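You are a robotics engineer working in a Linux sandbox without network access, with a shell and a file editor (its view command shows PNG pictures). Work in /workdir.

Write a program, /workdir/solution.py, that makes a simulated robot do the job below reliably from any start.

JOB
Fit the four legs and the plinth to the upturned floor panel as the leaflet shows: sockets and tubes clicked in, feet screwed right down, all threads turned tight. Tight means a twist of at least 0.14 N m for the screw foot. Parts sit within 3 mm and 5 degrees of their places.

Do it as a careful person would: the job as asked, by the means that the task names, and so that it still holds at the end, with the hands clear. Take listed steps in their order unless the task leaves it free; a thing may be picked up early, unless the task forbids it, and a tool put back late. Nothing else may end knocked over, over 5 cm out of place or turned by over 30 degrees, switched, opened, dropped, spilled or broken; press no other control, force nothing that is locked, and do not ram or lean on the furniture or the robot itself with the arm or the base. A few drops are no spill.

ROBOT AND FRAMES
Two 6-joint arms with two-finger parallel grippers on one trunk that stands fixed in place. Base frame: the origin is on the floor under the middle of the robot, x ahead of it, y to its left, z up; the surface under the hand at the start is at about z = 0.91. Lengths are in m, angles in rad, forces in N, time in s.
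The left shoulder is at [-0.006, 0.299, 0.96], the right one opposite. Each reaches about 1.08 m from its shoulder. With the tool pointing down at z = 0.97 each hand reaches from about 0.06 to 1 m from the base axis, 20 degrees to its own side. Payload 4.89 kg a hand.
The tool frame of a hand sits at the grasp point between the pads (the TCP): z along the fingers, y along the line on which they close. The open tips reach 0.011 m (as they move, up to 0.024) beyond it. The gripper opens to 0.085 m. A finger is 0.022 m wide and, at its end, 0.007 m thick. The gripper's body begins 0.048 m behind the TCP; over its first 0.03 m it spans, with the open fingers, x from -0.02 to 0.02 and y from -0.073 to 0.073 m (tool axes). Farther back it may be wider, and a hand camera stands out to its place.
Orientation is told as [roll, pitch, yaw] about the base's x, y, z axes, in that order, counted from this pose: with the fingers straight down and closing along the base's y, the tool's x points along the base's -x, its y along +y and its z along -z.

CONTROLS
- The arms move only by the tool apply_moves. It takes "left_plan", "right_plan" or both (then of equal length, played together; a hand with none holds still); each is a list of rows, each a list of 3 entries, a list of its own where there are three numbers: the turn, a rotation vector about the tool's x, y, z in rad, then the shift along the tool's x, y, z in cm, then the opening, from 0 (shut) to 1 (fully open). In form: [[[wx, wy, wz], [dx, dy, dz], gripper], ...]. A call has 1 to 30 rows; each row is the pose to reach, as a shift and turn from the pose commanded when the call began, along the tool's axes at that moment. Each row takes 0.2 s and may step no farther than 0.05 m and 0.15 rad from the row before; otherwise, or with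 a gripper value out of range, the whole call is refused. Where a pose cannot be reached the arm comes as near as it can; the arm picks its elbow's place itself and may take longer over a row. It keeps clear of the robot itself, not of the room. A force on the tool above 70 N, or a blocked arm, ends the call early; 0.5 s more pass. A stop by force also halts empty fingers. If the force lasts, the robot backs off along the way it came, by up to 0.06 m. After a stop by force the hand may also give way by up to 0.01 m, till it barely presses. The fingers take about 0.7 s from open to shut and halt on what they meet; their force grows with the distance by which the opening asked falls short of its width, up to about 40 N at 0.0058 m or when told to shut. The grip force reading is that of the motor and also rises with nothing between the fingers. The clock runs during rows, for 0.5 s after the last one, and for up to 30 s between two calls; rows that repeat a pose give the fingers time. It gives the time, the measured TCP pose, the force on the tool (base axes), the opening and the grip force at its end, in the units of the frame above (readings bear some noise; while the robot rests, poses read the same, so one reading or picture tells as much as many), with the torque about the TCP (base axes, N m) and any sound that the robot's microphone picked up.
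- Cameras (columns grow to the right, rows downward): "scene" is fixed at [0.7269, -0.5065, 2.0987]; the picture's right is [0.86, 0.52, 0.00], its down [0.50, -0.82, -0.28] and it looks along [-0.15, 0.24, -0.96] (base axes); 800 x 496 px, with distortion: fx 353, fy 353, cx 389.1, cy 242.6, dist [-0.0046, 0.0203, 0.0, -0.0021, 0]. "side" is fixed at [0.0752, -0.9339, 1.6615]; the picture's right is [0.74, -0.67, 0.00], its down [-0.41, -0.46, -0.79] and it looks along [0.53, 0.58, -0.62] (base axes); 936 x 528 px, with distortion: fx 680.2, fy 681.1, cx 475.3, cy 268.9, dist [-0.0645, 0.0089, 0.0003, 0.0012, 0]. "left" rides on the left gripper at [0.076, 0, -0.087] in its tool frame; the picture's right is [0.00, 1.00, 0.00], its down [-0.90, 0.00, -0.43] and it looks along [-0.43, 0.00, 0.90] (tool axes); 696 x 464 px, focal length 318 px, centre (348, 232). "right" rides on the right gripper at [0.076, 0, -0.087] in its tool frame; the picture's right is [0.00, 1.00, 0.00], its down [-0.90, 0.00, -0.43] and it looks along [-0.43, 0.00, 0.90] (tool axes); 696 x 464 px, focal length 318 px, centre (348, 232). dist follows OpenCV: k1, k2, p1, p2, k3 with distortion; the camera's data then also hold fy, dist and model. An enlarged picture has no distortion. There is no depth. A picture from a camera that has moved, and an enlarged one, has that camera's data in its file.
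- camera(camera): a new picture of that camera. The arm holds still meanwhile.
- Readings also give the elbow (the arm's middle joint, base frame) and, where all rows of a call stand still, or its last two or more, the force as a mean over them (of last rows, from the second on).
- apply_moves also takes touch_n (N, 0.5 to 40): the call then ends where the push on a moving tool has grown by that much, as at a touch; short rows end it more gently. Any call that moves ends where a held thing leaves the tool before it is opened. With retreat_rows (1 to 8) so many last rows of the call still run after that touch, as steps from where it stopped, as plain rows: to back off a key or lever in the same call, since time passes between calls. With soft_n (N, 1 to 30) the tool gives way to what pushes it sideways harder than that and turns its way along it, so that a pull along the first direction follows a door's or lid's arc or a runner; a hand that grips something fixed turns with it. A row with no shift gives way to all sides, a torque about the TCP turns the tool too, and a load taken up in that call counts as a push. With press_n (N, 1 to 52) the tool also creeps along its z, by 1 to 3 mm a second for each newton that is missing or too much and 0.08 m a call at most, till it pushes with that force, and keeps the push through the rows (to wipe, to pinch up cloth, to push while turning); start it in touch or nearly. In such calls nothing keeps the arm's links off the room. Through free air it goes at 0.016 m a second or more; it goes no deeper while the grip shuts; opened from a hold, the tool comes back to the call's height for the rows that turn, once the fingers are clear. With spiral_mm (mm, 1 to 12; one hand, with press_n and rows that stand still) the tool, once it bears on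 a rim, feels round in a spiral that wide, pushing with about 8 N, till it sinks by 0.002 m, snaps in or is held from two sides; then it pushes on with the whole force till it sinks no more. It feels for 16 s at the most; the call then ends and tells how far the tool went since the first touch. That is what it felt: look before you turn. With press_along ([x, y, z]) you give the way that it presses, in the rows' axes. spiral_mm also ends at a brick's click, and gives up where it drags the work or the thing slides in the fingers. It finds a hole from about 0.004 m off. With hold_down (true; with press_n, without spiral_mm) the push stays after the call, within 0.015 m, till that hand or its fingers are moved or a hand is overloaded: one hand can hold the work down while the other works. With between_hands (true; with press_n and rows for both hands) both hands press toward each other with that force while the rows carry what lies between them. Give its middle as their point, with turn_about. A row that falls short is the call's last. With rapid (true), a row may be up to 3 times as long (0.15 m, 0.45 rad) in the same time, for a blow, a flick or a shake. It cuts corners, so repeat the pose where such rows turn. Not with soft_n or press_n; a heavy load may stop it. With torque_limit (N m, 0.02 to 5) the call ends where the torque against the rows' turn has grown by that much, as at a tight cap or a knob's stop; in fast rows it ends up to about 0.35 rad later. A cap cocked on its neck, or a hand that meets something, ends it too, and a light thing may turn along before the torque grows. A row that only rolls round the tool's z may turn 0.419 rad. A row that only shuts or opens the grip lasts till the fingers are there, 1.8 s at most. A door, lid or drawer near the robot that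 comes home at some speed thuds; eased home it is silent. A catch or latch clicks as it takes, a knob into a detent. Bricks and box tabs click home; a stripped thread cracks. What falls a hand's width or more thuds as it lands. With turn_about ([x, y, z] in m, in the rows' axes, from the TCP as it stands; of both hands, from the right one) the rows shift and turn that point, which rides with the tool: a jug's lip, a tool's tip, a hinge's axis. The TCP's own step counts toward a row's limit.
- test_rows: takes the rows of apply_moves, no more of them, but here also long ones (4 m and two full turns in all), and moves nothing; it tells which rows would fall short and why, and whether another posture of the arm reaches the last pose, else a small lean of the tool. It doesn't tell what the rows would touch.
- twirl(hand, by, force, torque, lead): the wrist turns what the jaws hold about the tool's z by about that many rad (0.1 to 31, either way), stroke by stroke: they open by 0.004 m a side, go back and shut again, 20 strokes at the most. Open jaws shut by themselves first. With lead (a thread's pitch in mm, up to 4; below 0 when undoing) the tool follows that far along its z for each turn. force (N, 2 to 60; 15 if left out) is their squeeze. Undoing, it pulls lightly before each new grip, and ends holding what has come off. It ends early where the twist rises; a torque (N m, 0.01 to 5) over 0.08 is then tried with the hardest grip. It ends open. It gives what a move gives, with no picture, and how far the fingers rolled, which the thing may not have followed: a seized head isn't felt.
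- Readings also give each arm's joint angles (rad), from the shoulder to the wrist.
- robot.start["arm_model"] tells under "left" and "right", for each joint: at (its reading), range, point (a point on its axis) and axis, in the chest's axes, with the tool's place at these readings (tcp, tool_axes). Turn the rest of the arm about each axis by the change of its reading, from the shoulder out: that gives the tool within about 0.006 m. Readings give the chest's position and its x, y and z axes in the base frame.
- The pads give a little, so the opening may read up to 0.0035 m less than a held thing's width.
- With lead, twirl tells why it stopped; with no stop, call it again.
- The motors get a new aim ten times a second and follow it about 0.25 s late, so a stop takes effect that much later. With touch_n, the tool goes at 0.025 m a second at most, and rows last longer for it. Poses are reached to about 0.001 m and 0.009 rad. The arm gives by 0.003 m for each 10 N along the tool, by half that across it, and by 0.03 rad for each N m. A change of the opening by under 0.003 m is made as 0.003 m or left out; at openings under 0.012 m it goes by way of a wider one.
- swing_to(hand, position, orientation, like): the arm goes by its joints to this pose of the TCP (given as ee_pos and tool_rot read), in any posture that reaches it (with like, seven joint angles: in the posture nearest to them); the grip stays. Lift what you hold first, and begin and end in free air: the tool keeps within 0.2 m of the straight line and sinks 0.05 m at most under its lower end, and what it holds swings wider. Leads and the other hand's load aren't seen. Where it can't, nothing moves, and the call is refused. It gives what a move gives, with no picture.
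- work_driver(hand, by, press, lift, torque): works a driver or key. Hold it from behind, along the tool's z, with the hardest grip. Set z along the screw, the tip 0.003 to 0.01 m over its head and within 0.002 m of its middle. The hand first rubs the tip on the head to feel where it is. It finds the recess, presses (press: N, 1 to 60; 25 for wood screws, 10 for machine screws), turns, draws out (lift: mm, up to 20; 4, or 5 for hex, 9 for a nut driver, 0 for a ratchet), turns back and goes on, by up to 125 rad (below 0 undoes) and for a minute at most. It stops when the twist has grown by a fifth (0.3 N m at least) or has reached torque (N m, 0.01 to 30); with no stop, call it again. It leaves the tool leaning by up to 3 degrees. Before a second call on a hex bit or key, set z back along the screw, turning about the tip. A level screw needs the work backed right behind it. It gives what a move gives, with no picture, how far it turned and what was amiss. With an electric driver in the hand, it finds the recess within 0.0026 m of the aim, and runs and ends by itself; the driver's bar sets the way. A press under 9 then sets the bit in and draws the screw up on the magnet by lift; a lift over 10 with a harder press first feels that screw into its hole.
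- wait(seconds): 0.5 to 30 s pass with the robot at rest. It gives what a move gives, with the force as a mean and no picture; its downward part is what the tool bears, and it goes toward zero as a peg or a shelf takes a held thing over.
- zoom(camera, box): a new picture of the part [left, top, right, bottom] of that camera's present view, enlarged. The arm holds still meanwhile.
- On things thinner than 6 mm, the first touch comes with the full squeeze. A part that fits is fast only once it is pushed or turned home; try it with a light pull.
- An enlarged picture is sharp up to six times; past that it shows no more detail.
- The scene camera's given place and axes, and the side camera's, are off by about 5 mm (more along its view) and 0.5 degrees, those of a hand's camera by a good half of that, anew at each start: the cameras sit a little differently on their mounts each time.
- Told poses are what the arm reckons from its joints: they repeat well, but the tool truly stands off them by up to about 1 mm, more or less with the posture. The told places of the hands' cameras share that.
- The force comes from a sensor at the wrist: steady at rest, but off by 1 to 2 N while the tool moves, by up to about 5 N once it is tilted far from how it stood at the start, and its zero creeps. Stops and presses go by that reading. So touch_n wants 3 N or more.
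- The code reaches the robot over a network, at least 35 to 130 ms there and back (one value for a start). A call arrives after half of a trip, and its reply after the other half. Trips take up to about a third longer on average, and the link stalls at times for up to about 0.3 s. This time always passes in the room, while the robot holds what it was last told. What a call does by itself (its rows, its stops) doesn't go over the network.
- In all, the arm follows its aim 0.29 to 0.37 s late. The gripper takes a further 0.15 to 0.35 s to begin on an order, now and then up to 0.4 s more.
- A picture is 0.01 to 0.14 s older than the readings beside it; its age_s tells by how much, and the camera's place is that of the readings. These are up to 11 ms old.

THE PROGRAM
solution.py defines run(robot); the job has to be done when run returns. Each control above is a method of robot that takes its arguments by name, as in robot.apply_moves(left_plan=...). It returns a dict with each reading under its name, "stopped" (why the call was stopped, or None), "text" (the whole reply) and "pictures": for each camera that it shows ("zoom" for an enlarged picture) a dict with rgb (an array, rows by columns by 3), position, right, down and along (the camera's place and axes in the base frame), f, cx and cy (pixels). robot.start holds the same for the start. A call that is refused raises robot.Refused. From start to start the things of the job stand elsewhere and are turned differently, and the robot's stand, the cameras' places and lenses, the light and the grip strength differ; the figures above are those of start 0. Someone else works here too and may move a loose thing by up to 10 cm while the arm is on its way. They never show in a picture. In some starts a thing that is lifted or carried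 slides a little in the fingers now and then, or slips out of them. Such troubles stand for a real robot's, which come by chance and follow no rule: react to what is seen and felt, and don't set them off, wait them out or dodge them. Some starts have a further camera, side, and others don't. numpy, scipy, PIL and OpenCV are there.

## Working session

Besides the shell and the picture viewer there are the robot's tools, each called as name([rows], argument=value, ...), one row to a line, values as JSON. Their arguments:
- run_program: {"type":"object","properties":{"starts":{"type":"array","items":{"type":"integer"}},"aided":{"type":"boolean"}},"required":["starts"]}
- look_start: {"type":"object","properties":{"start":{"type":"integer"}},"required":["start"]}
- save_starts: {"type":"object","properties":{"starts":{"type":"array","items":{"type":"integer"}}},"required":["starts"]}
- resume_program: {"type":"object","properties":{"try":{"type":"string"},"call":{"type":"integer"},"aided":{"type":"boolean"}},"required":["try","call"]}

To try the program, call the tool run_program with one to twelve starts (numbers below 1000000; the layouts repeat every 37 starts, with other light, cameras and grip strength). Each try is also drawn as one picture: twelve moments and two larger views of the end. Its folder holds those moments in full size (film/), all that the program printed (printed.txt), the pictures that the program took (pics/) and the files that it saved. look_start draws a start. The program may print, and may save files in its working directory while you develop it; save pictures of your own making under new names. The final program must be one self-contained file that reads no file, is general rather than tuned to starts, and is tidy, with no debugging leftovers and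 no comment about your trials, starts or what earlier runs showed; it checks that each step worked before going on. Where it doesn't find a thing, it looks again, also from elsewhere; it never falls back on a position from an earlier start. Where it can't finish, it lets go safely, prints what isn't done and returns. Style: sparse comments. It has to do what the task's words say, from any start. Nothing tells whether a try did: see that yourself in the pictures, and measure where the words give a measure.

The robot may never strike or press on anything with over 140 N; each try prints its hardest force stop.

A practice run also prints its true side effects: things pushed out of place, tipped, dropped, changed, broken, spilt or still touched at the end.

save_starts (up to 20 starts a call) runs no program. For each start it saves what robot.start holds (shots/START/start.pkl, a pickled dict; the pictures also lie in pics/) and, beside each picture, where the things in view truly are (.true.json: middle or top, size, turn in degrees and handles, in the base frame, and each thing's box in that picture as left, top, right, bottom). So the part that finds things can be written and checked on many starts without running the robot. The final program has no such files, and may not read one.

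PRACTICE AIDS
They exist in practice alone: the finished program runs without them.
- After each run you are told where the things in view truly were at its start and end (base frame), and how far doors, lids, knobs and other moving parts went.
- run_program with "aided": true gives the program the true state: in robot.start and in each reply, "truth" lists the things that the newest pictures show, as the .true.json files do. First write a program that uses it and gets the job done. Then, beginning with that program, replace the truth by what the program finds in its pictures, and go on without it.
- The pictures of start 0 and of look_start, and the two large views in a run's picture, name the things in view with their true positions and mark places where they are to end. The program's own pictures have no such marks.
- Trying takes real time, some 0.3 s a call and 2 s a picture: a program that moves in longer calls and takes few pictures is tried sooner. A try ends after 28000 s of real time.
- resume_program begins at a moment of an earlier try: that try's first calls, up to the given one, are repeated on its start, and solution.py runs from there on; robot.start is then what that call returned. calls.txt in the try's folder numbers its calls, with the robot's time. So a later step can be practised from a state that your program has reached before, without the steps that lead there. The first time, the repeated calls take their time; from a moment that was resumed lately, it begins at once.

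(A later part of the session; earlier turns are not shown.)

```bash
cd /workdir && cat src/d_cell.py src/e_survey.py
```

```text
# ---------------------------------------------------------------- moving and looking

class Cell:
    """The robot and what is known of its surroundings."""

    def __init__(self, robot):
        self.robot = robot
        self.arms = [Arm(name, robot.start) for name in ('left', 'right')]
        self.fixed_cameras = [name for name in ('scene', 'side') if name in robot.start['pictures']]
        self.furniture = {SHELF.shape: SHELF}
        self.panel = self.plinth = None
        self.loose, self.disturbed, self.vacant, self.tried = [], [], [], []
        self.fitted = {shape: set() for shape in PARTS}
        self.secured = set()
        self.plinth_fitted = self.shifted = False
        self.sounds = ''

    def other(self, arm):
        return self.arms[arm is self.arms[0]]

    def seat(self, shape, hole):
        return self.panel @ pose(HOLES[hole] + SEAT[shape] * EZ)

    def legs(self, skip=()):
        return [Body(shape, self.seat(shape, hole)) for shape in PARTS for hole in self.fitted[shape]
                if (shape, hole) not in skip]

    def plinth_seat(self):
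        return self.panel @ along(EX, HOLES[0, 0])

    def plinth_bodies(self):
        T = self.plinth_seat() if self.plinth_fitted else self.plinth
        return [] if T is None else [Body(shape, T) for shape in PLINTH]

    def bodies(self, skip=()):
        if self.panel is None:
            return [SHELF, UNSEEN]
        known = list(self.furniture.values()) + [Body(PANEL, self.panel)] + self.legs(skip) + self.loose + self.plinth_bodies()
        return [b for b in known if b not in skip and b.shape not in skip]

    def play(self, plans, **options):
        """Runs tool poses for one or both arms; tells why they were stopped, if they were."""
        done, count = 0, len(next(iter(plans.values())))
        while done < count:
            changes = {arm: inv(arm.T) @ np.asarray(poses[done:done + 30]) for arm, poses in plans.items()}
            angles = np.max([norm(rotvec(c), axis=1) for c in changes.values()], 0)
            rows = max(1, np.argmax(np.r_[angles > 2.7, True]))
            arguments = {arm.name + '_plan': [[rotvec(T).tolist(), (100 * T[:3, 3]).tolist(), min(arm.opening / FULL_GAP, 1)]
                                              for T in c[:rows]] for arm, c in changes.items()}
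            try:
                reply = self.robot.apply_moves(**arguments, **options)
            except self.robot.Refused as refusal:
                raise Mishap(f'a move was refused: {refusal}')
            self.note(reply)
            if reply['stopped']:
                return reply['stopped']
            done += rows
        return None

    def note(self, reply):
        for arm in self.arms:
            arm.read(reply)
        self.sounds += ' '.join(text for text in reply['text'].splitlines() if 'heard' in text)

    def move(self, arm, T, step=0.04, **options):
        return self.play({arm: line(arm.T, T, step)}, **options)

    def reach(self, goals, force):
        """Moves hands straight to their goals, ready to stop at a touch; tells whether they got there."""
        for _ in range(2):
            count = max(len(line(arm.T, T, 0.01)) for arm, T in goals.items())
            self.play({arm: blend(arm.T, T, count) for arm, T in goals.items()}, touch_n=force)
            if all(norm((T - arm.T)[:3, 3]) < 0.004 for arm, T in goals.items()):
                return True
            log('short', *[1e3 * (T - arm.T)[:3, 3] for arm, T in goals.items()])
        return False

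    def grip(self, opening, *arms):
        for arm in arms:
            arm.opening = float(opening)
        self.play({arm: [arm.T] for arm in arms})

    def route(self, arm, goal, skip=()):
        bodies, bulk = self.bodies(skip), self.other(arm).bulk()
        gap = arm.gap if arm.load else max(arm.gap, arm.opening)

        def room(T):
            return arm.clearance(T, gap, bodies, bulk, arm.load)

        ends = np.array([arm.T, goal])
        margins = np.minimum(room(ends) - 0.002, 0.02)
        if margins[1] < -0.5:
            return None
        heights = (0, 0.05, 0.11, 0.18, 0.26)
        ways = [[arm.T] + [arm.raised(T, h) for T, h in zip(ends, pair) if h] + [goal]
                for pair in sorted(itertools.product(heights, heights), key=sum)]
        ways += [[arm.T, arm.raised(arm.T, h), pose((x, y * arm.side, 1.28), arm.rest[:3, :3]), arm.raised(goal, h), goal]
                 for h in (0.06, 0.15) for x, y in ((0.5, 0.3), (0.5, 0.05), (0.36, 0.56))]
        for wanted in (0.02, 0.008):
            for way in ways:
                T = arm.trace(way)
                away = norm(T[:, None, :3, 3] - ends[:, :3, 3], axis=2)
                if (room(T[1:]) >= np.minimum((margins + 0.15 * away).min(1), wanted)[1:]).all():
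                    return T[2::2]
        return None

    def travel(self, arm, goal, skip=()):
        for _ in range(4):
            rows = self.route(arm, goal, skip)
            if rows is None and self.clear_away(self.other(arm)):
                rows = self.route(arm, goal, skip)
            stopped = rows is not None and self.play({arm: rows})
            if stopped:
                raise Mishap(f'the {arm.name} hand was stopped on its way: {stopped}')
            if arm.is_at(goal):
                return
            if not self.make_way(arm):
                break
        raise Mishap(f'no free way for the {arm.name} hand')

    def make_way(self, arm):
        """Moves a hemmed-in hand a little in the direction that frees it most."""
        shifts = unit(grid([0, -1, 1], [0, -1, 1], [0, 1]))
        T = pose(shifts * np.array([0.015, 0.03, 0.06])[:, None, None]) @ arm.T
        room = arm.clearance(T, arm.gap, self.bodies(), self.other(arm).bulk(), arm.load)
        best = np.where(room.min(0) > room[0, 0] - 0.002, room.sum(0), -9).argmax()
        log('make way', shifts[best], 1e3 * room[:, best], 1e3 * room[0, 0])
        return best > 0 and not self.move(arm, T[-1, best], 0.02)

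    def clear_away(self, arm):
        if arm.load or norm(arm.T[:3, 3] - arm.rest[:3, 3]) < 0.02:
            return False
        for _ in range(3):
            rows = self.route(arm, arm.rest)
            if rows is not None and not self.play({arm: rows}) and norm(arm.T[:3, 3] - arm.rest[:3, 3]) < 0.02:
                return True
            if not self.make_way(arm):
                break
        return False

    def picture(self, arm):
        return Picture(self.robot.camera(camera=arm.name)['pictures'][arm.name], arm, self.other(arm))

    def overview(self):
        return [Picture(self.robot.camera(camera=name)['pictures'][name]) for name in self.fixed_cameras]

    def look(self, arm, target, offset, across=None, pitch=0.2):
        """A picture of the target from about that offset, its long side best along across."""
        inward = unit((arm.shoulder - target) * [1, 1, 0])
        g = grid(np.arange(0, 0.36, 0.03), [0, 0.04, 0.09, -0.04], np.arange(24) * np.pi / 12)
        eyes = target + offset + g[:, :1] * inward + g[:, 1:2] * EZ
        cameras = pose(eyes, axes(target - eyes, heading(g[:, 2]))) @ turn(EX, -pitch)
        tools = cameras @ inv(CAMERA)
        q, within = arm.solve(tools)
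        cost = 12 * (g[:, 0] + np.abs(g[:, 1])) + 0.25 * np.abs(q - arm.solve(arm.T)[0]).max(1) + 2 * (1 + tools[:, 2, 2])
        if across is not None:
            cost += 2 * (1 - np.abs(cameras[:, :3, 0] @ across))
        order = [i for i in np.argsort(cost) if within[i]]
        other = self.other(arm)
        room = arm.clearance(tools[order], max(arm.gap, arm.opening), self.bodies(), other.bulk(None if other.load else other.rest), arm.load)
        if not (room > 0.02).any():
            return None
        self.travel(arm, tools[order[np.argmax(room > 0.02)]])
        return self.picture(arm)

    def views(self, arm, target, offsets, **options):
        pictures = [self.look(arm, target, np.array(offset), **options) for offset in offsets]
        return [p for p in pictures if p]

    def watch(self, arm, points, side_on, hiding):
        """Two pictures from different sides of points that lie at the other hand."""
        target, other = points.mean(0), self.other(arm)
        g = grid(np.arange(24) * np.pi / 12, rad([42, 58]), [0.19, 0.26])
        eyes = target + g[:, 2:] * leaning(g[:, 1], g[:, 0])
        rays = (points + np.linspace(0.03, 0.9, 22)[:, None, None, None] * (eyes[:, None] - points)).reshape(-1, 3)
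        hand = other.balls(other.T, other.gap)[0]
        hand = hand[hand[:, 3] > 0.005]
        blocked = (norm(rays[:, None] - hand[:, :3], axis=2) < hand[:, 3] + 0.004).any(1)
        for body in hiding:
            blocked |= body.distance(rays) < 0.002
        hidden = blocked.reshape(22, len(eyes), -1).any(0).mean(1)
        i, roll = (grid(range(len(eyes)), np.arange(18) * np.pi / 9)).T
        i = i.astype(int)
        tools = pose(eyes[i], axes(target - eyes[i], heading(roll))) @ turn(EX, -0.2) @ inv(CAMERA)
        q, within = arm.solve(tools)
        cost = 5 * hidden[i] + 8 * g[i, 2] + 1 + tools[:, 2, 2] + np.where(within, 0, np.inf)
        cost[within] += np.where(arm.clearance(tools[within], max(arm.gap, arm.opening), self.bodies(), other.bulk()) > 0.018, 0, np.inf)
        bearing, pictures = heading(g[i, 0]), []
        liking = 2 * (1 - np.abs(bearing @ side_on))
        for _ in range(6):
            total = cost + liking + 0.3 * np.abs(q - arm.solve(arm.T)[0]).max(1)
            best = total.argmin()
            if total[best] == np.inf or len(pictures) == 2:
                break
            cost[i == i[best]] = np.inf
            if self.route(arm, tools[best]) is not None:
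                self.travel(arm, tools[best])
                pictures.append(self.picture(arm))
                liking = 3 * (bearing @ bearing[best]) ** 2
        self.clear_away(arm)
        return pictures

    def locate_panel(self):
        """Finds the panel and calibrates the hand cameras on it."""
        for arm in self.arms:
            self.clear_away(arm)
        middle = pose((0.68, 0, PANEL_Z))
        overview = self.overview()
        for attempt in range(3):
            pictures = self.views(self.arms[attempt % 2], middle[:3, 3], [(-0.2, 0, 0.45)], across=EY) if attempt else overview[:1]
            panel, score = find_panel(pictures, middle, 0.3, np.pi / 2)
            if score < 0.4:
                continue
            pictures = []
            for arm in self.arms:
                self.clear_away(self.other(arm))
                for azimuth, back, height in ((0, 0.2, 0.24), (0, 0.06, 0.30), (1.4, 0.08, 0.26), (-1.4, 0.08, 0.26)):
                    ahead = heading(azimuth * arm.side)
                    pictures += self.views(arm, panel[:3, 3] - 0.03 * EX, [height * EZ - back * ahead], across=np.cross(EZ, ahead), pitch=0.1)
            panel, _ = find_panel(pictures, panel, 0.03, 0.1)
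            panel = max((panel, panel @ turn(EZ, np.pi)), key=lambda T: blue_bar(pictures, T))
            panel, agreement = calibrate(pictures, panel)
            if agreement > 0.5:
                self.panel = panel
                self.furniture[LEAFLET] = Body(LEAFLET, find_leaflet(overview, panel))
                return
        raise Mishap('the panel was not found')


# ---------------------------------------------------------------- keeping track of things

class Surveyor(Cell):
    """Finds the things of the job and follows them when they move."""

    def arm_for(self, point):
        return self.arms[int(point[1] < 0)]

    def scenery(self, *skip):
        """All known bodies as they hide things in a picture, with what the hands hold."""
        held = [Body(b.shape, arm.T @ b.T) for arm in self.arms for b in arm.load if b not in skip]
        return self.bodies(skip + (SHELF,)) + held

    def ground_views(self, centre):
        arm = self.arm_for(centre)
        self.clear_away(self.other(arm))
        offsets = [(-0.17, 0, 0.33), (0, 0.15 * arm.side, 0.33), (0.12, 0, 0.33), (0, -0.17 * arm.side, 0.33)]
        return self.views(arm, centre * [1, 1, 0] + PANEL_Z * EZ, offsets, across=EX)

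    def plinth_views(self, arm, centre, facing=pose()):
        self.clear_away(self.other(arm))
        side = np.sign(facing[:3, 1] @ (arm.shoulder - centre))
        return self.views(arm, centre, [(-0.28, 0.1 * side, 0.28), (-0.05, 0.22 * side, 0.3)] @ facing[:3, :3].T)

    def take_stock(self):
        self.locate_panel()
        self.furniture[TRAY], self.shifted = UNSEEN, True
        self.survey()

    def survey(self):
        """Finds the tray, the plinth and the loose parts round the panel."""
        middle, sides, plinth_views = self.panel[:3, 3], [], []
        for arm in self.arms:
            sides.append(self.ground_views(middle + 0.35 * arm.side * EY))
            plinth_views += [] if self.plinth_fitted else self.plinth_views(arm, middle + [0.27, 0.04, 0.05])
        self.furniture[TRAY] = Body(TRAY, find_tray(sides[0] + sides[1], self.panel))
        if not self.plinth_fitted and self.spot_plinth(plinth_views, middle + 0.3 * EX, 0.22):
            self.furniture.setdefault(STAND, Body(STAND, self.plinth))
        for arm, pictures in zip(self.arms, sides):
            self.list_parts(pictures, middle + 0.38 * arm.side * EY)
        self.shifted = False

    def spot_plinth(self, pictures, centre, reach):
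        others, agreement = self.scenery(*PLINTH), 0
        if self.plinth is not None:
            plinth, agreement = fit_plinth(pictures, upright(self.plinth), others)
        if agreement < 0.4:
            on_panel = Body(PANEL, self.panel).distance(np.array([(*centre[:2], PANEL_Z)]))[0] < 0.001
            plinth, agreement = find_plinth(pictures, centre, (PANEL_Z,) if on_panel else (TRAY_Z, TABLE_Z), reach, others)
        log('plinth', agreement, plinth[:3, 3], np.degrees(rotvec(plinth)), plinth=plinth)
        if agreement > 0.35:
            self.plinth = plinth
        return agreement > 0.35

    def list_parts(self, pictures, centre, half=(0.28, 0.21)):
        self.loose = [b for b in self.loose if (np.abs(b.middle - centre)[:2] > half).any()]
        for score, part in find_parts(pictures, centre, half, self.scenery()) if len(pictures) > 1 else ():
            if score > (1.2 if any(norm(part.middle - spot) < 0.03 for spot in self.vacant) else 0.7):
                part.score = score
                self.loose.append(part)
        ranked = sorted(self.loose, key=lambda b: -b.score)
        self.loose = [b for shape in PARTS for b in [b for b in ranked if b.shape is shape][:self.lacking(shape)]]
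        log('listed', centre, found=[(b.shape.name, round(b.score, 2)) for b in self.loose])

    def lacking(self, shape):
        return len(HOLES) - len(self.fitted[shape]) - sum(b.shape is shape for arm in self.arms for b in arm.load)

    def look_over(self, centre, half=(0.2, 0.2)):
        self.list_parts(self.ground_views(centre), centre, half)

    def update_stock(self, shape):
        """Looks again where something went amiss, and all over the table if no such part is known."""
        if self.disturbed:
            self.refind_panel()
        if self.shifted:
            self.survey()
        while self.disturbed:
            self.look_over(self.disturbed.pop())
        for x, y in ((0, 0.36), (0, -0.36), (0, 0), (0.3, 0.36), (0.3, -0.36), (0.3, 0), (0, -0.7)):
            if any(b.shape is shape for b in self.loose):
                return
            self.look_over(self.panel[:3, 3] + [x, y, 0], (0.28, 0.21))
        if not any(b.shape is shape for b in self.loose):
            raise Mishap(f'no {shape.name} was found')

    def doubt(self, part, why):
        self.disturbed.append(part.middle)
        return Mishap(f'a {part.shape.name} {why}')

    def inspect(self, arm, part):
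        """Measures a loose part from nearby."""
        pictures = self.views(arm, part.middle, [(-0.1, 0, 0.18), (0, -0.11 * arm.side, 0.18)])
        others = self.scenery(part)
        seen, agreement = fit_part(pictures, part, others)
        if part.shape is TUBE:
            ringed, clear = by_rings(pictures, seen, others)
            if clear > 0.03:
                seen, agreement = fit_part(pictures, ringed, others, (0.003, 0.002, 0.002))
        else:
            seen, agreement = refit_part(pictures, seen, [part.shape], others)
        log('inspect', part.shape.name, agreement, 1e3 * (seen.middle - part.middle), body=seen)
        if agreement < 0.5:
            self.vacant.append(part.middle)
            raise self.doubt(part, 'is no longer where it was')
        part.T = seen.T
        return pictures

    def follow_panel(self, pictures, *guesses):
        reaches = (0.014, 0.01) * bool(guesses) + (0.008, 0.005, 0.003, 0.002)
        panel, agreement = max((fit(pictures, [PANEL, BORES], T, (0.006, 0.006, 0, 0, 0, 0.02), self.scenery(PANEL, TRAY), reaches)
                                for T in (self.panel, *guesses)), key=lambda f: f[1])
        log('panel', agreement, 1e3 * (panel - self.panel)[:2, 3])
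        if agreement > 0.45:
            self.panel = panel
        return agreement > 0.45

    def follow_leg(self, pictures, hole):
        """Shifts the panel to where the top of that leg is seen; gives how much too high this is, or None."""
        self.follow_panel(pictures)
        stack = [shape for shape in PARTS if hole in self.fitted[shape]]
        shape, T = (stack[-1], self.seat(stack[-1], hole)) if stack else (BORE, self.panel @ pose(HOLES[hole]))
        others = self.scenery(PANEL, TRAY, *[(s, hole) for s in stack])
        seen, agreement = max((fit(pictures, [shape], along(EZ, height) @ T, (0.005, 0.005, 0.003 if shape is FOOT else 0.0007, 0, 0, 0),
                                   others, (0.008, 0.005, 0.003, 0.002, 0.0015))
                               for height in ((0, THREAD / 2, THREAD) if shape is FOOT else (0,))), key=lambda f: f[1])
        log('target', agreement, 1e3 * (seen - T)[:3, 3])
        if agreement < 0.35:
            return None
        self.panel = pose((seen - T)[:3, 3] * [1, 1, 0]) @ self.panel
        return (seen - T)[2, 3]

    def check_leg(self, hole):
        """Looks at a leg from two sides; gives the arm nearest to it and how much too high its top is."""
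        for _ in range(2):
            top = self.seat(FOOT if hole in self.fitted[TUBE] else TUBE, hole)[:3, 3]
            arm = self.arm_for(top)
            self.clear_away(self.other(arm))
            height = self.follow_leg(self.views(arm, top + 0.02 * EZ, [(-0.16, 0, 0.16), (-0.02, 0.16 * arm.side, 0.16)]), hole)
            if height is not None:
                return arm, height
            self.refind_panel()
        raise Mishap('a leg is not as it should be')

    def refind_panel(self):
        middle = self.panel[:3, 3]
        arm = next((a for a in (self.arm_for(middle), *self.arms) if not a.load), self.arms[0])
        self.clear_away(self.other(arm))
        pictures = self.views(arm, middle, [(-0.15, 0, 0.42), (0, 0.12 * arm.side, 0.40)], across=EY)
        before = self.panel
        if not self.follow_panel(pictures, find_panel(pictures, before, 0.12, 0.6)[0]):
            raise Mishap('the panel is not where it was')
        self.shifted |= norm(self.panel[:2, 3] - before[:2, 3]) > 0.01
```

```bash
cd /workdir && cat src/f_parts.py src/g_feet.py
```

```text
# ---------------------------------------------------------------- sockets, tubes and feet

TOP = pose(R=axes(-EZ, EX))
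SPINS = turn(EZ, np.arange(24) * np.pi / 12)
GIVE = np.array([0.00015, 0.00015, 0.0003])
ENTRY = {SOCKET: 0.0105, TUBE: 0.0265, FOOT: 0.0205}
RESTING_TILTS = {SOCKET: (25, 100), TUBE: (0, 90), FOOT: (0, 78, 95)}


class Hold:
    """A round stretch of a part by which the pads can take it.

    A grip is a row of: lean, height and offset in the part's frame, spin about its axis,
    spare opening, and sideways shift of the open hand.
    """

    def __init__(self, shape, width, low, high):
        self.shape, self.width, self.low, self.high = shape, width, low, high

    def tool(self, grips):
        return along(EZ, grips[..., 1]) @ along(EX, grips[..., 2]) @ turn(EY, grips[..., 0]) @ TOP

    def cost(self, grips):
        G, tip, length = self.tool(grips), tip_reach(self.width), self.high - self.low
        axis = place(inv(G), np.linspace(self.low, self.high, 60)[:, None] * EZ)
        held = (np.abs(axis[..., 0]) < 0.0095) & (np.abs(tip - 0.018 - axis[..., 2]) < 0.017)
        contact = held.mean(1) * length
        x, z = ((axis[..., i] * held).sum(1) / held.sum(1).clip(1) for i in (0, 2))
        balls = hand_balls(self.width + 0.004)
        room = (self.shape.distance(place(G, balls[:, :3])) - balls[:, 3]).min(1)
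        cost = 60 * (0.022 - contact).clip(0) + 80 * np.abs(x) + 90 * (z - tip + 0.013).clip(0) + 400 * (z - tip + 0.004).clip(0)
        return np.where((contact > min(0.009, 0.8 * length)) & (np.abs(x) < 0.005) & (room > 0.0015), cost, np.inf)

    @cached_property
    def grips(self):
        heights = np.arange(self.low - 0.024, self.high + 0.024, 0.008 if self.shape is TUBE else 0.003)
        grips = grid(rad(np.arange(-180, 180, 15)), heights, span(0.02, 0.004), [0], [0.016], [0])
        return grips[self.cost(grips) < np.inf]


HOLD = {SOCKET: Hold(SOCKET, 0.0415, 0.018, 0.043), TUBE: Hold(TUBE, 0.031, 0.045, 0.114), FOOT: Hold(FOOT, 0.048, 0.037, 0.051)}
SPARE_HOLD = {SOCKET: Hold(SOCKET, 0.056, 0.012, 0.017), TUBE: Hold(TUBE, 0.031, 0.012, 0.114), FOOT: Hold(FOOT, 0.034, 0.02, 0.037)}


def strain(arm, T):
    """How near the joints come to their ends."""
    q = arm.solve(T)[0]
    return (1 - np.minimum(q - JOINT_LOW, JOINT_HIGH - q) / 0.4).clip(0).sum(-1)


class Fitter(Surveyor):
    """Picks up parts and sets them in."""

    def room(self, arm, T, gap, skip=(), load=()):
        other = self.other(arm)
        return arm.clearance(T, gap, self.bodies(skip), other.bulk(None if other.load else other.rest), load)

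    def placing(self, arm, held, width, targets, margin=0.0):
        """The best of the target poses for a held part, and its cost."""
        T = targets @ inv(held.T)
        room = self.room(arm, T, width + 0.016)
        good = room > margin
        for way, load in ((T[good] @ along(EZ, -0.05), ()), (along(EZ, 0.06) @ T[good], [held])):
            room[good] = np.minimum(room[good], self.room(arm, way, width + 0.016, load=load))
        wrist = np.abs(arm.solve(T)[0][:, 4:] - [np.pi / 2, 0]).sum(1)
        cost = strain(arm, T) + 60 * (0.015 - room).clip(0) + 0.15 * wrist + 0.4 * np.arccos(-T[:, 2, 2].clip(-1, 1))
        cost[(room <= margin) | (T[:, 2, 2] > 0.3 - 60 * margin)] = np.inf
        return targets[cost.argmin()], cost.min()

    def picking(self, arm, part, hold, grips, crowding=True):
        """The tool poses for these grips, and their cost."""
        T = part.T @ turn(EZ, grips[:, 3]) @ hold.tool(grips) @ along(EY, grips[:, 5])
        play = grips[:, 4] / 2 - np.abs(grips[:, 5])
        cost = (0.6 * np.arccos(-T[:, 2, 2].clip(-1, 1)) + 1.5 * np.abs(T[:, 2, 1]) + strain(arm, T)
                + 80 * (0.009 - play).clip(0) + 600 * (0.003 - play).clip(0) + 60 * np.abs(grips[:, 5]))
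        cost[(T[:, 2, 2] > -0.3) | ~arm.solve(T)[1] | ~arm.solve(along(EZ, 0.05) @ T)[1]] = np.inf
        for failed in self.tried:
            cost += 1.5 * np.exp(-norm(T[:, :3, 3] - failed[:3, 3], axis=1) / 0.03 - norm(T[:, :3, :3] - failed[:3, :3], axis=(1, 2)))
        for spare in np.unique(grips[:, 4]) if crowding else ():
            i = np.flatnonzero((grips[:, 4] == spare) & (cost < np.inf))
            room = np.min([self.room(arm, T[i] @ along(EZ, -back), hold.width + gap, [part]) - 0.03 * back
                           for back, gap in ((0, 0), (0, spare), (0.015, spare), (0.05, spare))], 0)
            cost[i] += 200 * (0.006 - room).clip(0) + 1500 * (0.001 - room).clip(0)
        return T, cost

    def plan_pick(self, arm, part, hole):
        """The best grip by which the part can be taken and then set in or laid down, and its cost."""
        hold, targets = self.hold_and_targets(part.shape, hole)
        usable = hold.grips[(targets @ hold.tool(hold.grips)[:, None])[..., 2, 2].min(1) < 0.1]
        grips = (usable[:, None] + np.arange(24)[:, None] * np.pi / 12 * np.eye(6)[3]).reshape(-1, 6)
        firmness = np.repeat(hold.cost(usable), 24)
        bound = firmness + self.picking(arm, part, hold, grips, crowding=False)[1]
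        kinds = np.rint(grips[:, 0] / rad(15)) + 100 * np.rint(grips[:, 1] / 0.024)

        def placing_cost(grip):
            return self.placing(arm, Body(part.shape, inv(hold.tool(grip))), hold.width, targets, 0.003)[1]

        starts, least, order = {}, np.inf, np.argsort(bound)
        while len(order) and bound[order[0]] < min(least + 0.5, 8):
            batch, order = order[:300], order[300:]
            cost = firmness[batch] + self.picking(arm, part, hold, grips[batch])[1]
            for i, own in zip(batch[np.argsort(cost)], np.sort(cost)):
                total, later, _ = starts.get(kinds[i], (np.inf, 0, None))
                if own < least + 4 and own + later < total:
                    later = placing_cost(grips[i])
                    starts[kinds[i]], least = (own + later, later, grips[i]), min(least, own + later)
            order = order[~np.isin(kinds[order], [kind for kind, start in starts.items() if start[1] == np.inf])]
        best, random = (None, np.inf), np.random.default_rng(0)
        for total, later, grip in sorted(starts.values(), key=lambda start: start[0])[:3]:
            best = min(best, (grip, total), key=lambda plan: plan[1])
            for scale in (1, 0.6, 0.3) if 1.2 < total < best[1] + 4 else ():
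                tries = grip + scale * random.normal(size=(70, 6)) * [0.04, 0.002, 0.0015, 0.08, 0.006, 0.0015]
                tries[:, 4] = (tries[:, 4] / 0.004).round().clip(1, 5) * 0.004
                tries[0] = grip
                costs = hold.cost(tries) + self.picking(arm, part, hold, tries)[1] + later
                grip = tries[costs.argmin()]
                best = min(best, (grip, costs.min() - later + placing_cost(grip)), key=lambda plan: plan[1])
        return best

    def seats(self, shape, hole):
        return self.seat(shape, hole) @ SPINS

    def resting_places(self, shape, tilts):
        """Poses of the part lying or standing on the middle of the panel, or between the tray's holders."""
        spots = place(self.panel, grid([-0.03], [0, 0.05, -0.05], [0]))
        if shape is not TUBE:
            spots = np.r_[spots, place(self.furniture[TRAY].T, grid([0.055, -0.03], [0.305, -0.305], [0]))]
        g = grid(np.arange(12) * np.pi / 6, rad(np.r_[tilts, np.negative(tilts)]))
        T = turn(EZ, g[:, 0]) @ turn(EY, g[:, 1]) @ pose(-shape.middle)
        T = (pose(spots)[:, None] @ along(EZ, -place(T, shape.corners)[..., 2].min(1)) @ T).reshape(-1, 4, 4)
        balls = place(T, shape.balls[:, :3])
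        return T[np.min([b.distance(balls).min(1) for b in self.loose + self.legs() + self.plinth_bodies() + [SHELF]], 0) > 0.022]

    def hold_and_targets(self, shape, hole):
        if hole is None:
            return SPARE_HOLD[shape], self.resting_places(shape, RESTING_TILTS[shape][1:])
        return HOLD[shape], self.seats(shape, hole)

    def choose(self, shape):
        """The next part, its arm and its hole; no hole where it has to be laid down first."""
        holes = {h: self.seat(shape, h)[:2, 3] for h in range(len(HOLES)) if h not in self.fitted[shape]}
        ranked = {arm: sorted(holes, key=lambda h: -holes[h] @ [0.5, arm.side]) for arm in self.arms}
        parts = sorted((b for b in self.loose if b.shape is shape), key=lambda b: -holes[ranked[self.arm_for(b.middle)][0]][0])
        options = []
        for extra, own, rank in ((0, True, 0), (0.5, True, 1), (1, False, 0), (1.5, False, 1), (2, True, None), (3, False, None)):
            for part in parts:
                arm = self.arm_for(part.middle) if own else self.other(self.arm_for(part.middle))
                if rank is None or rank < len(holes):
                    hole = None if rank is None else ranked[arm][rank]
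                    options.append((self.plan_pick(arm, part, hole)[1] + extra, part, arm, hole))
                    if options[-1][0] < 2.5:
                        break
            if min(option[0] for option in options) < 4.5 + extra:
                break
        cost, part, arm, hole = min(options, key=lambda option: option[0])
        if cost > 16:
            raise self.doubt(part, 'cannot be gripped')
        return part, arm, hole

    def pick(self, arm, part, hole, pictures):
        shape = part.shape
        grip, cost = self.plan_pick(arm, part, hole)
        if cost > 14:
            raise Mishap(f'a {shape.name} cannot be gripped as it lies')
        hold = self.hold_and_targets(shape, hole)[0]
        T = self.picking(arm, part, hold, grip[None], crowding=False)[0][0]
        log('plan', cost, np.degrees(np.arccos(-T[2, 2])), np.degrees(grip[0]), 1e3 * grip[[1, 2, 4, 5]])
        arm.opening = hold.width + grip[4]
        self.travel(arm, T @ along(EZ, -0.05))
        picture = self.picture(arm)
        seen, agreement = fit_part([picture], part, self.scenery(part), (0.004, 0.003, 0.002))
        shift = norm(np.cross(seen.middle - part.middle, unit(part.middle - picture.eye)))
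        log('before', agreement, 1e3 * shift)
        self.tried.append(T)
        if agreement < 0.4 or shift > 0.009:
            raise self.doubt(part, 'is not where it was')
        if shift > 0.002:
            T = fit_part(pictures + [picture] * 2, part, self.scenery(part), (0.005, 0.003, 0.002))[0].T @ inv(part.T) @ T
        if not self.reach({arm: T}, 6):
            raise self.doubt(part, 'could not be reached')
        if (arm.T - T)[2, 3] > 0.0015:
            self.move(arm, along(EZ, 0.001) @ arm.T)
        self.grip(0, arm)
        log('gripped', 1e3 * arm.gap)
        if abs(arm.gap - hold.width) > 0.004:
            raise self.doubt(part, 'was not gripped')
        self.loose.remove(part)
        self.tried.pop()
        arm.load, arm.width = [Body(shape, inv(hold.tool(grip)))], hold.width
        self.move(arm, along(EZ, 0.05) @ arm.T, 0.02)
        self.check_load(arm)

    def check_load(self, arm):
        if arm.load and not arm.holds:
            name, arm.load = arm.load[0].shape.name, []
            self.disturbed.append(arm.T[:3, 3])
            raise Mishap(f'a {name} slipped from the fingers')

    def measure_load(self, arm, pictures):
        """Finds how the part sits between the pads, where it can only slide and swivel."""
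        held = arm.load[0]
        others, spread = self.scenery(held, PANEL, TRAY), (0.005, 0.002, 0.005, 0.005, 0.15, 0.005)
        fits = [fit(pictures, [held.shape], arm.T @ turn(EY, swivel) @ held.T, spread, others, (0.008, 0.005, 0.003, 0.002, 0.0015), arm.T)
                for swivel in (0, 0.15, -0.15, 0.4, -0.4)]
        T, agreement = max(fits, key=lambda f: f[1])
        change = inv(arm.T) @ T @ inv(held.T)
        log('in hand', agreement, 1e3 * change[:3, 3], np.degrees(rotvec(change)), body=Body(held.shape, T))
        if agreement > 0.35:
            held.T = inv(arm.T) @ T
        return agreement > 0.35

    def line_up(self, arm, hole):
        """Brings the held part over its hole, watched by the other hand; gives the pose in which it is seated."""
        held = arm.load[0]
        entry, hover = ENTRY[held.shape], 0.036 if held.shape is SOCKET else 0.02
        for _ in range(3):
            seat, cost = self.placing(arm, held, arm.width, self.seats(held.shape, hole))
            if cost == np.inf:
                raise Mishap(f'the {held.shape.name} cannot be set in as it is held')
            spin, before, T = inv(self.seat(held.shape, hole)) @ seat, held.T, seat @ inv(held.T)
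            self.travel(arm, along(EZ, entry + hover) @ T)
            self.check_load(arm)
            points = seat[:3, 3] + (entry + np.array([0, hover + 0.005, hover + 0.03]))[:, None, None] * EZ + 0.015 * heading(np.arange(4) * np.pi / 2)
            hiding = self.legs([(shape, hole) for shape in PARTS]) + self.plinth_bodies()[:1]
            pictures = self.watch(self.other(arm), points.reshape(-1, 3), T[:3, 1], hiding)
            measured = self.measure_load(arm, pictures)
            height = self.follow_leg(pictures, hole)
            self.check_load(arm)
            if height is None:
                self.refind_panel()
            elif measured and norm(rotvec(inv(before) @ held.T)) < 0.2:
                seat = along(EZ, height) @ self.seat(held.shape, hole) @ spin
                self.move(arm, along(EZ, entry + 0.008) @ seat @ inv(held.T), 0.015)
                return seat
        raise Mishap(f'the {held.shape.name} cannot be lined up with its hole')

    def insert(self, arm, hole):
        """Lowers the held part into its hole until it stands there; gives the force reading in free air."""
        held = arm.load[0]
        entry, bottom = ENTRY[held.shape], THREAD * (held.shape is FOOT)
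        for _ in range(3):
            seat, free = self.line_up(arm, hole), arm.force
            for force, way in ((4, None), (10, None), (10, {}), (10, {'spiral_mm': 4})):
                if way is None:
                    self.move(arm, along(EZ, bottom - 0.004) @ seat @ inv(held.T), 0.002, touch_n=force)
                else:
                    self.play({arm: [arm.T] * 5}, press_n=force, press_along=(-arm.T[2, :3]).tolist(), **way)
                self.check_load(arm)
                offset = (arm.T @ held.T - seat)[:3, 3]
                log('lowered', str(force) + ('' if way is None else 'press' + 'spiral' * len(way)), 1e3 * offset, arm.force - free)
                if offset[2] < (bottom + 0.004 if force == 4 else entry - 0.005):
                    self.panel = pose(offset * [1, 1, 0]) @ self.panel
                    return free
            self.move(arm, along(EZ, 0.02) @ arm.T)
        raise Mishap(f'the {held.shape.name} does not go into its hole')

    def bear(self, arm, force, free, extra=0.0):
        """Moves by the arm's give so that it presses down with that force; free is the reading in free air."""
        R = arm.T[:3, :3]
        change = -(force - (arm.force - free)[2]) * EZ
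        self.move(arm, pose(R @ (GIVE * (R.T @ change)) - extra * EZ) @ arm.T, 0.003)

    def click(self, arm, free, forces):
        """Presses down harder and harder until a snap is heard, and lets up."""
        self.sounds = ''
        for force in forces:
            self.bear(arm, force, free, 0.001)
            log('press', force, arm.force - free, 1e3 * arm.T[2, 3], sounds=self.sounds)
            if 'snap' in self.sounds:
                break
        self.bear(arm, 1, free)
        return 'snap' in self.sounds

    def let_go(self, arm):
        arm.load = []
        self.grip(arm.gap + 0.016, arm)
        self.move(arm, arm.T @ along(EZ, -0.05), 0.025)

    def press_home(self, shape, hole):
        """Presses a part that stands in its hole down by its rim, with the fingertips."""
        gap = HOLD[shape].width - 0.010
        arm = self.check_leg(hole)[0]
        tilts = rad(np.array([0, 10, -10, 20, -20]))
        T = self.seats(shape, hole) @ along(EZ, shape.height) @ (turn(EY, tilts) @ TOP @ along(EZ, -tip_reach(gap)))[:, None]
        hover = along(EZ, 0.012) @ T
        cost = np.where(np.minimum(self.room(arm, hover, gap), self.room(arm, T, gap, [(shape, hole)])) > 0.003,
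                        strain(arm, hover) + 3 * np.abs(tilts)[:, None] + 0.1 * np.abs(arm.solve(T)[0][..., 5]), np.inf)
        if cost.min() == np.inf:
            return False
        best = np.unravel_index(cost.argmin(), cost.shape)
        arm.opening = gap
        self.travel(arm, hover[best])
        free = arm.force
        self.move(arm, along(EZ, -0.004) @ T[best], 0.003, touch_n=5)
        clicked = self.click(arm, free, (45, 60, 60))
        low = (arm.T - T[best])[2, 3] < 0.0015 + 0.011 * abs(np.sin(tilts[best[0]]))
        log('pressed home', 1e3 * (arm.T - T[best])[2, 3])
        self.move(arm, along(EZ, 0.04) @ arm.T)
        return clicked or low

    def lay_down(self, arm):
        held = arm.load[0]
        self.clear_away(self.other(arm))
        places = self.resting_places(held.shape, RESTING_TILTS[held.shape])
        for height in (0, 0.008, 0.02):
            target, cost = self.placing(arm, held, arm.width, along(EZ, height) @ places)
            if cost < np.inf:
                break
        else:
            raise Mishap(f'there is no place to lay the {held.shape.name} down')
        self.travel(arm, along(EZ, 0.03) @ target @ inv(held.T))
        self.check_load(arm)
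        self.move(arm, along(EZ, -0.004 - height) @ target @ inv(held.T), 0.003, touch_n=3)
        self.let_go(arm)
        self.disturbed.append(target[:3, 3])

    def fit_next(self, shape):
        """Takes a part of that shape to a free hole."""
        self.update_stock(shape)
        part, arm, hole = self.choose(shape)
        self.clear_away(self.other(arm))
        supposed = part.T[:3, 2]
        pictures = self.inspect(arm, part)
        if supposed @ part.T[:3, 2] < 0.85:
            return
        self.pick(arm, part, hole, pictures)
        if hole is None:
            return self.lay_down(arm)
        free = self.insert(arm, hole)
        if shape is not FOOT and self.click(arm, free, (32, 48, 50)):
            self.secured.add((shape, hole))
        self.fitted[shape].add(hole)
        self.let_go(arm)

# ---------------------------------------------------------------- screwing the feet down

TIGHT = 0.22
FOOT_LEANS, SPIN_STEP, NIP_STEPS = rad([0, -12, 12, -24, 24, -36, 36, -48, 48, -56, 56]), np.pi / 32, 4


class Screwer(Fitter):
    """Screws feet down with one hand and tightens them while the other holds the tube."""

    def foot_grips(self, arm, hole, bulk=None, height=0.0):
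        """Tool poses round a foot, by lean and clockwise spin, and which of them are free."""
        spins = self.seat(FOOT, hole) @ turn(EZ, -np.arange(64) * SPIN_STEP) @ along(EZ, 0.044 + height)
        T = spins @ (turn(EY, FOOT_LEANS) @ TOP @ along(EZ, -0.011))[:, None]
        free = arm.clearance(T, HOLD[FOOT].width + 0.016, self.bodies([(FOOT, hole)]), bulk) > 0.003
        return T, free & arm.solve(T @ along(EZ, -0.035))[1] & (np.abs(arm.solve(T)[0][..., 5]) < 2.9)

    def stroke(self, arm, hole, height):
        """Where a long free turn of the hand round a foot begins, and its angle."""
        T, free = self.foot_grips(arm, hole, self.other(arm).bulk(), height)
        angles = (np.cumprod([np.roll(free, -k, 1) for k in range(64)], 0).sum(0) - 2) * SPIN_STEP
        best = np.unravel_index((angles - 2.5 * np.abs(FOOT_LEANS)[:, None]).argmax(), free.shape)
        return np.roll(T, -1, 1)[best], angles[best]

    def take(self, arm, T, width, back=0.035):
        """Comes up to a fitted part with open fingers."""
        arm.opening = width + 0.016
        self.travel(arm, T @ along(EZ, -back))
        if not self.reach({arm: T}, 6):
            raise Mishap(f'the {arm.name} hand met something at a leg')

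    def squeeze(self, arm, width):
        self.grip(0, arm)
        if abs(arm.gap - width) > 0.004:
            raise Mishap(f'the {arm.name} hand did not grip the leg')

    def round_foot(self, hole, T, angle, step, lead=PITCH):
        seat = self.seat(FOOT, hole)
        angles = np.linspace(0, angle, int(np.ceil(angle / step)) + 1)
        return seat @ turn(EZ, -angles) @ along(EZ, -lead * angles / (2 * np.pi)) @ inv(seat) @ T

    def twist(self, arm, hole):
        return (arm.torque + np.cross((arm.T - self.seat(FOOT, hole))[:3, 3], arm.force))[2]

    def nip(self, arm, hole, free):
        """Turns the gripped foot on in small steps and lets go; tells whether it was tight."""
        for _ in range(9):
            self.play({arm: self.round_foot(hole, arm.T, 0.02, 0.02, 0)[1:]})
            twist = self.twist(arm, hole)
            log('nip', twist - free)
            if twist - free > TIGHT + 0.03:
                break
        self.grip(HOLD[FOOT].width + 0.014, arm)
        log('twist', twist - self.twist(arm, hole))
        return twist - self.twist(arm, hole) > TIGHT

    def run_down(self, arm, hole, height):
        """Turns a foot that stands that much too high until it is down."""
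        width = HOLD[FOOT].width
        start, angle = self.stroke(arm, hole, height)
        if angle < 1:
            raise Mishap('there is no room to turn a foot')
        log('stroke', angle, np.degrees(np.arccos(-start[2, 2] * 0.99999)), 1e3 * height)
        self.take(arm, start, width)
        needed = 2 * np.pi * height / PITCH + 1
        strokes = int(np.ceil(needed / angle))
        for done in np.arange(strokes) * needed / strokes:
            rows = self.round_foot(hole, along(EZ, -done * PITCH / (2 * np.pi)) @ start, needed / strokes, 0.25 if start[2, 2] < -0.999 else 0.15)
            if done:
                self.travel_round(arm, hole, rows[0])
            self.squeeze(arm, width)
            stopped = self.play({arm: rows[1:]}, rapid=True, torque_limit=0.35)
            log('turned', needed / strokes, arm.force, stopped=stopped and stopped[:40])
            self.grip(width + 0.014, arm)
            if stopped:
                break
        self.move(arm, arm.T @ along(EZ, -0.035))

    def travel_round(self, arm, hole, T):
        """Turns the open hand back round the foot to that pose."""
        change = T @ inv(arm.T)
        angle = np.arctan2(change[1, 0], change[0, 0]) % (2 * np.pi)
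        self.play({arm: self.round_foot(hole, T, angle, 0.35 if T[2, 2] < -0.999 else 0.15, 0)[::-1]}, rapid=True)

    def plan_tightening(self, hole):
        """The arm that holds the tube and its pose, and where the other's short stroke begins."""
        hold, best = HOLD[TUBE], (np.inf,)
        grips = grid(rad([-90, -80, -70, -60, 60, 70, 80, 90]), [0.072, 0.089, 0.097], [0], np.arange(36) * np.pi / 18, [0], [0])
        T = self.seat(TUBE, hole) @ turn(EZ, grips[:, 3]) @ hold.tool(grips) @ along(EZ, -0.011)
        for holder in self.arms:
            arm = self.other(holder)
            strokes, free = self.foot_grips(arm, hole)
            balls = np.concatenate(arm.balls(strokes[free], HOLD[FOOT].width + 0.016), 1)
            balls = balls[:, balls[..., 3].max(0, initial=0) > 0.005] * PADDING
            effort = np.where(free, strain(arm, strokes) + 1.5 * np.abs(FOOT_LEANS)[:, None], np.inf)
            room = np.min([self.room(holder, T @ along(EZ, -back), hold.width + spare, [(TUBE, hole)])
                           for back, spare in ((0, 0), (0, 0.016), (0.025, 0.016), (0.05, 0.016))], 0)
            cost = np.where(room > 0.003, strain(holder, T) + 100 * (0.009 - room).clip(0), np.inf)
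            for i in np.argsort(cost):
                if cost[i] + effort.min() >= best[0] - 0.1:
                    break
                gaps = ball_gap(balls, np.concatenate(holder.balls(T[i], hold.width + 0.016))[None] * PADDING)
                total = effort.copy()
                total[free] += np.where(gaps > 0.008, 100 * (0.03 - gaps).clip(0), np.inf)
                total = np.max([np.roll(total, -k, 1) for k in range(NIP_STEPS)], 0)
                if cost[i] + total.min() < best[0]:
                    best = cost[i] + total.min(), holder, T[i], strokes[np.unravel_index(total.argmin(), free.shape)]
        if best[0] == np.inf:
            raise Mishap('there is no room for both hands at a leg')
        return best[1:]

    def tighten(self, hole):
        holder, T, start = self.plan_tightening(hole)
        arm, width = self.other(holder), HOLD[FOOT].width
        log('tighten', np.degrees(np.arccos(-start[2, 2] * 0.99999)), np.degrees(np.arccos(-T[2, 2])), holder=holder.name)
        self.clear_away(arm)
        self.take(holder, T, HOLD[TUBE].width, 0.05)
        self.squeeze(holder, HOLD[TUBE].width)
        self.take(arm, start, width)
        rows, tight = self.round_foot(hole, start, 0.15, 0.03, 0), False
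        for _ in range(24):
            free = self.twist(arm, hole)
            self.squeeze(arm, width)
            stopped = self.play({arm: rows[1:]}, torque_limit=0.12)
            log('held turn', np.degrees(rotvec(inv(start) @ arm.T)), stopped=stopped and stopped[:40])
            if stopped and self.nip(arm, hole, free):
                tight = True
                break
            self.grip(width + 0.014, arm)
            self.move(arm, start)
        self.grip(HOLD[TUBE].width + 0.016, holder)
        self.move(arm, arm.T @ along(EZ, -0.035))
        self.clear_away(arm)
        self.move(holder, holder.T @ along(EZ, -0.05))
        return tight

    def screw_down(self, hole):
        for _ in range(3):
            arm, height = self.check_leg(hole)
            if height < 0.0012:
                break
            self.run_down(arm, hole, min(height + 0.001, THREAD))
        if not self.tighten(hole) or self.check_leg(hole)[1] > 0.0025:
            raise Mishap('a foot is not yet down and tight')
        self.secured.add((FOOT, hole))
```

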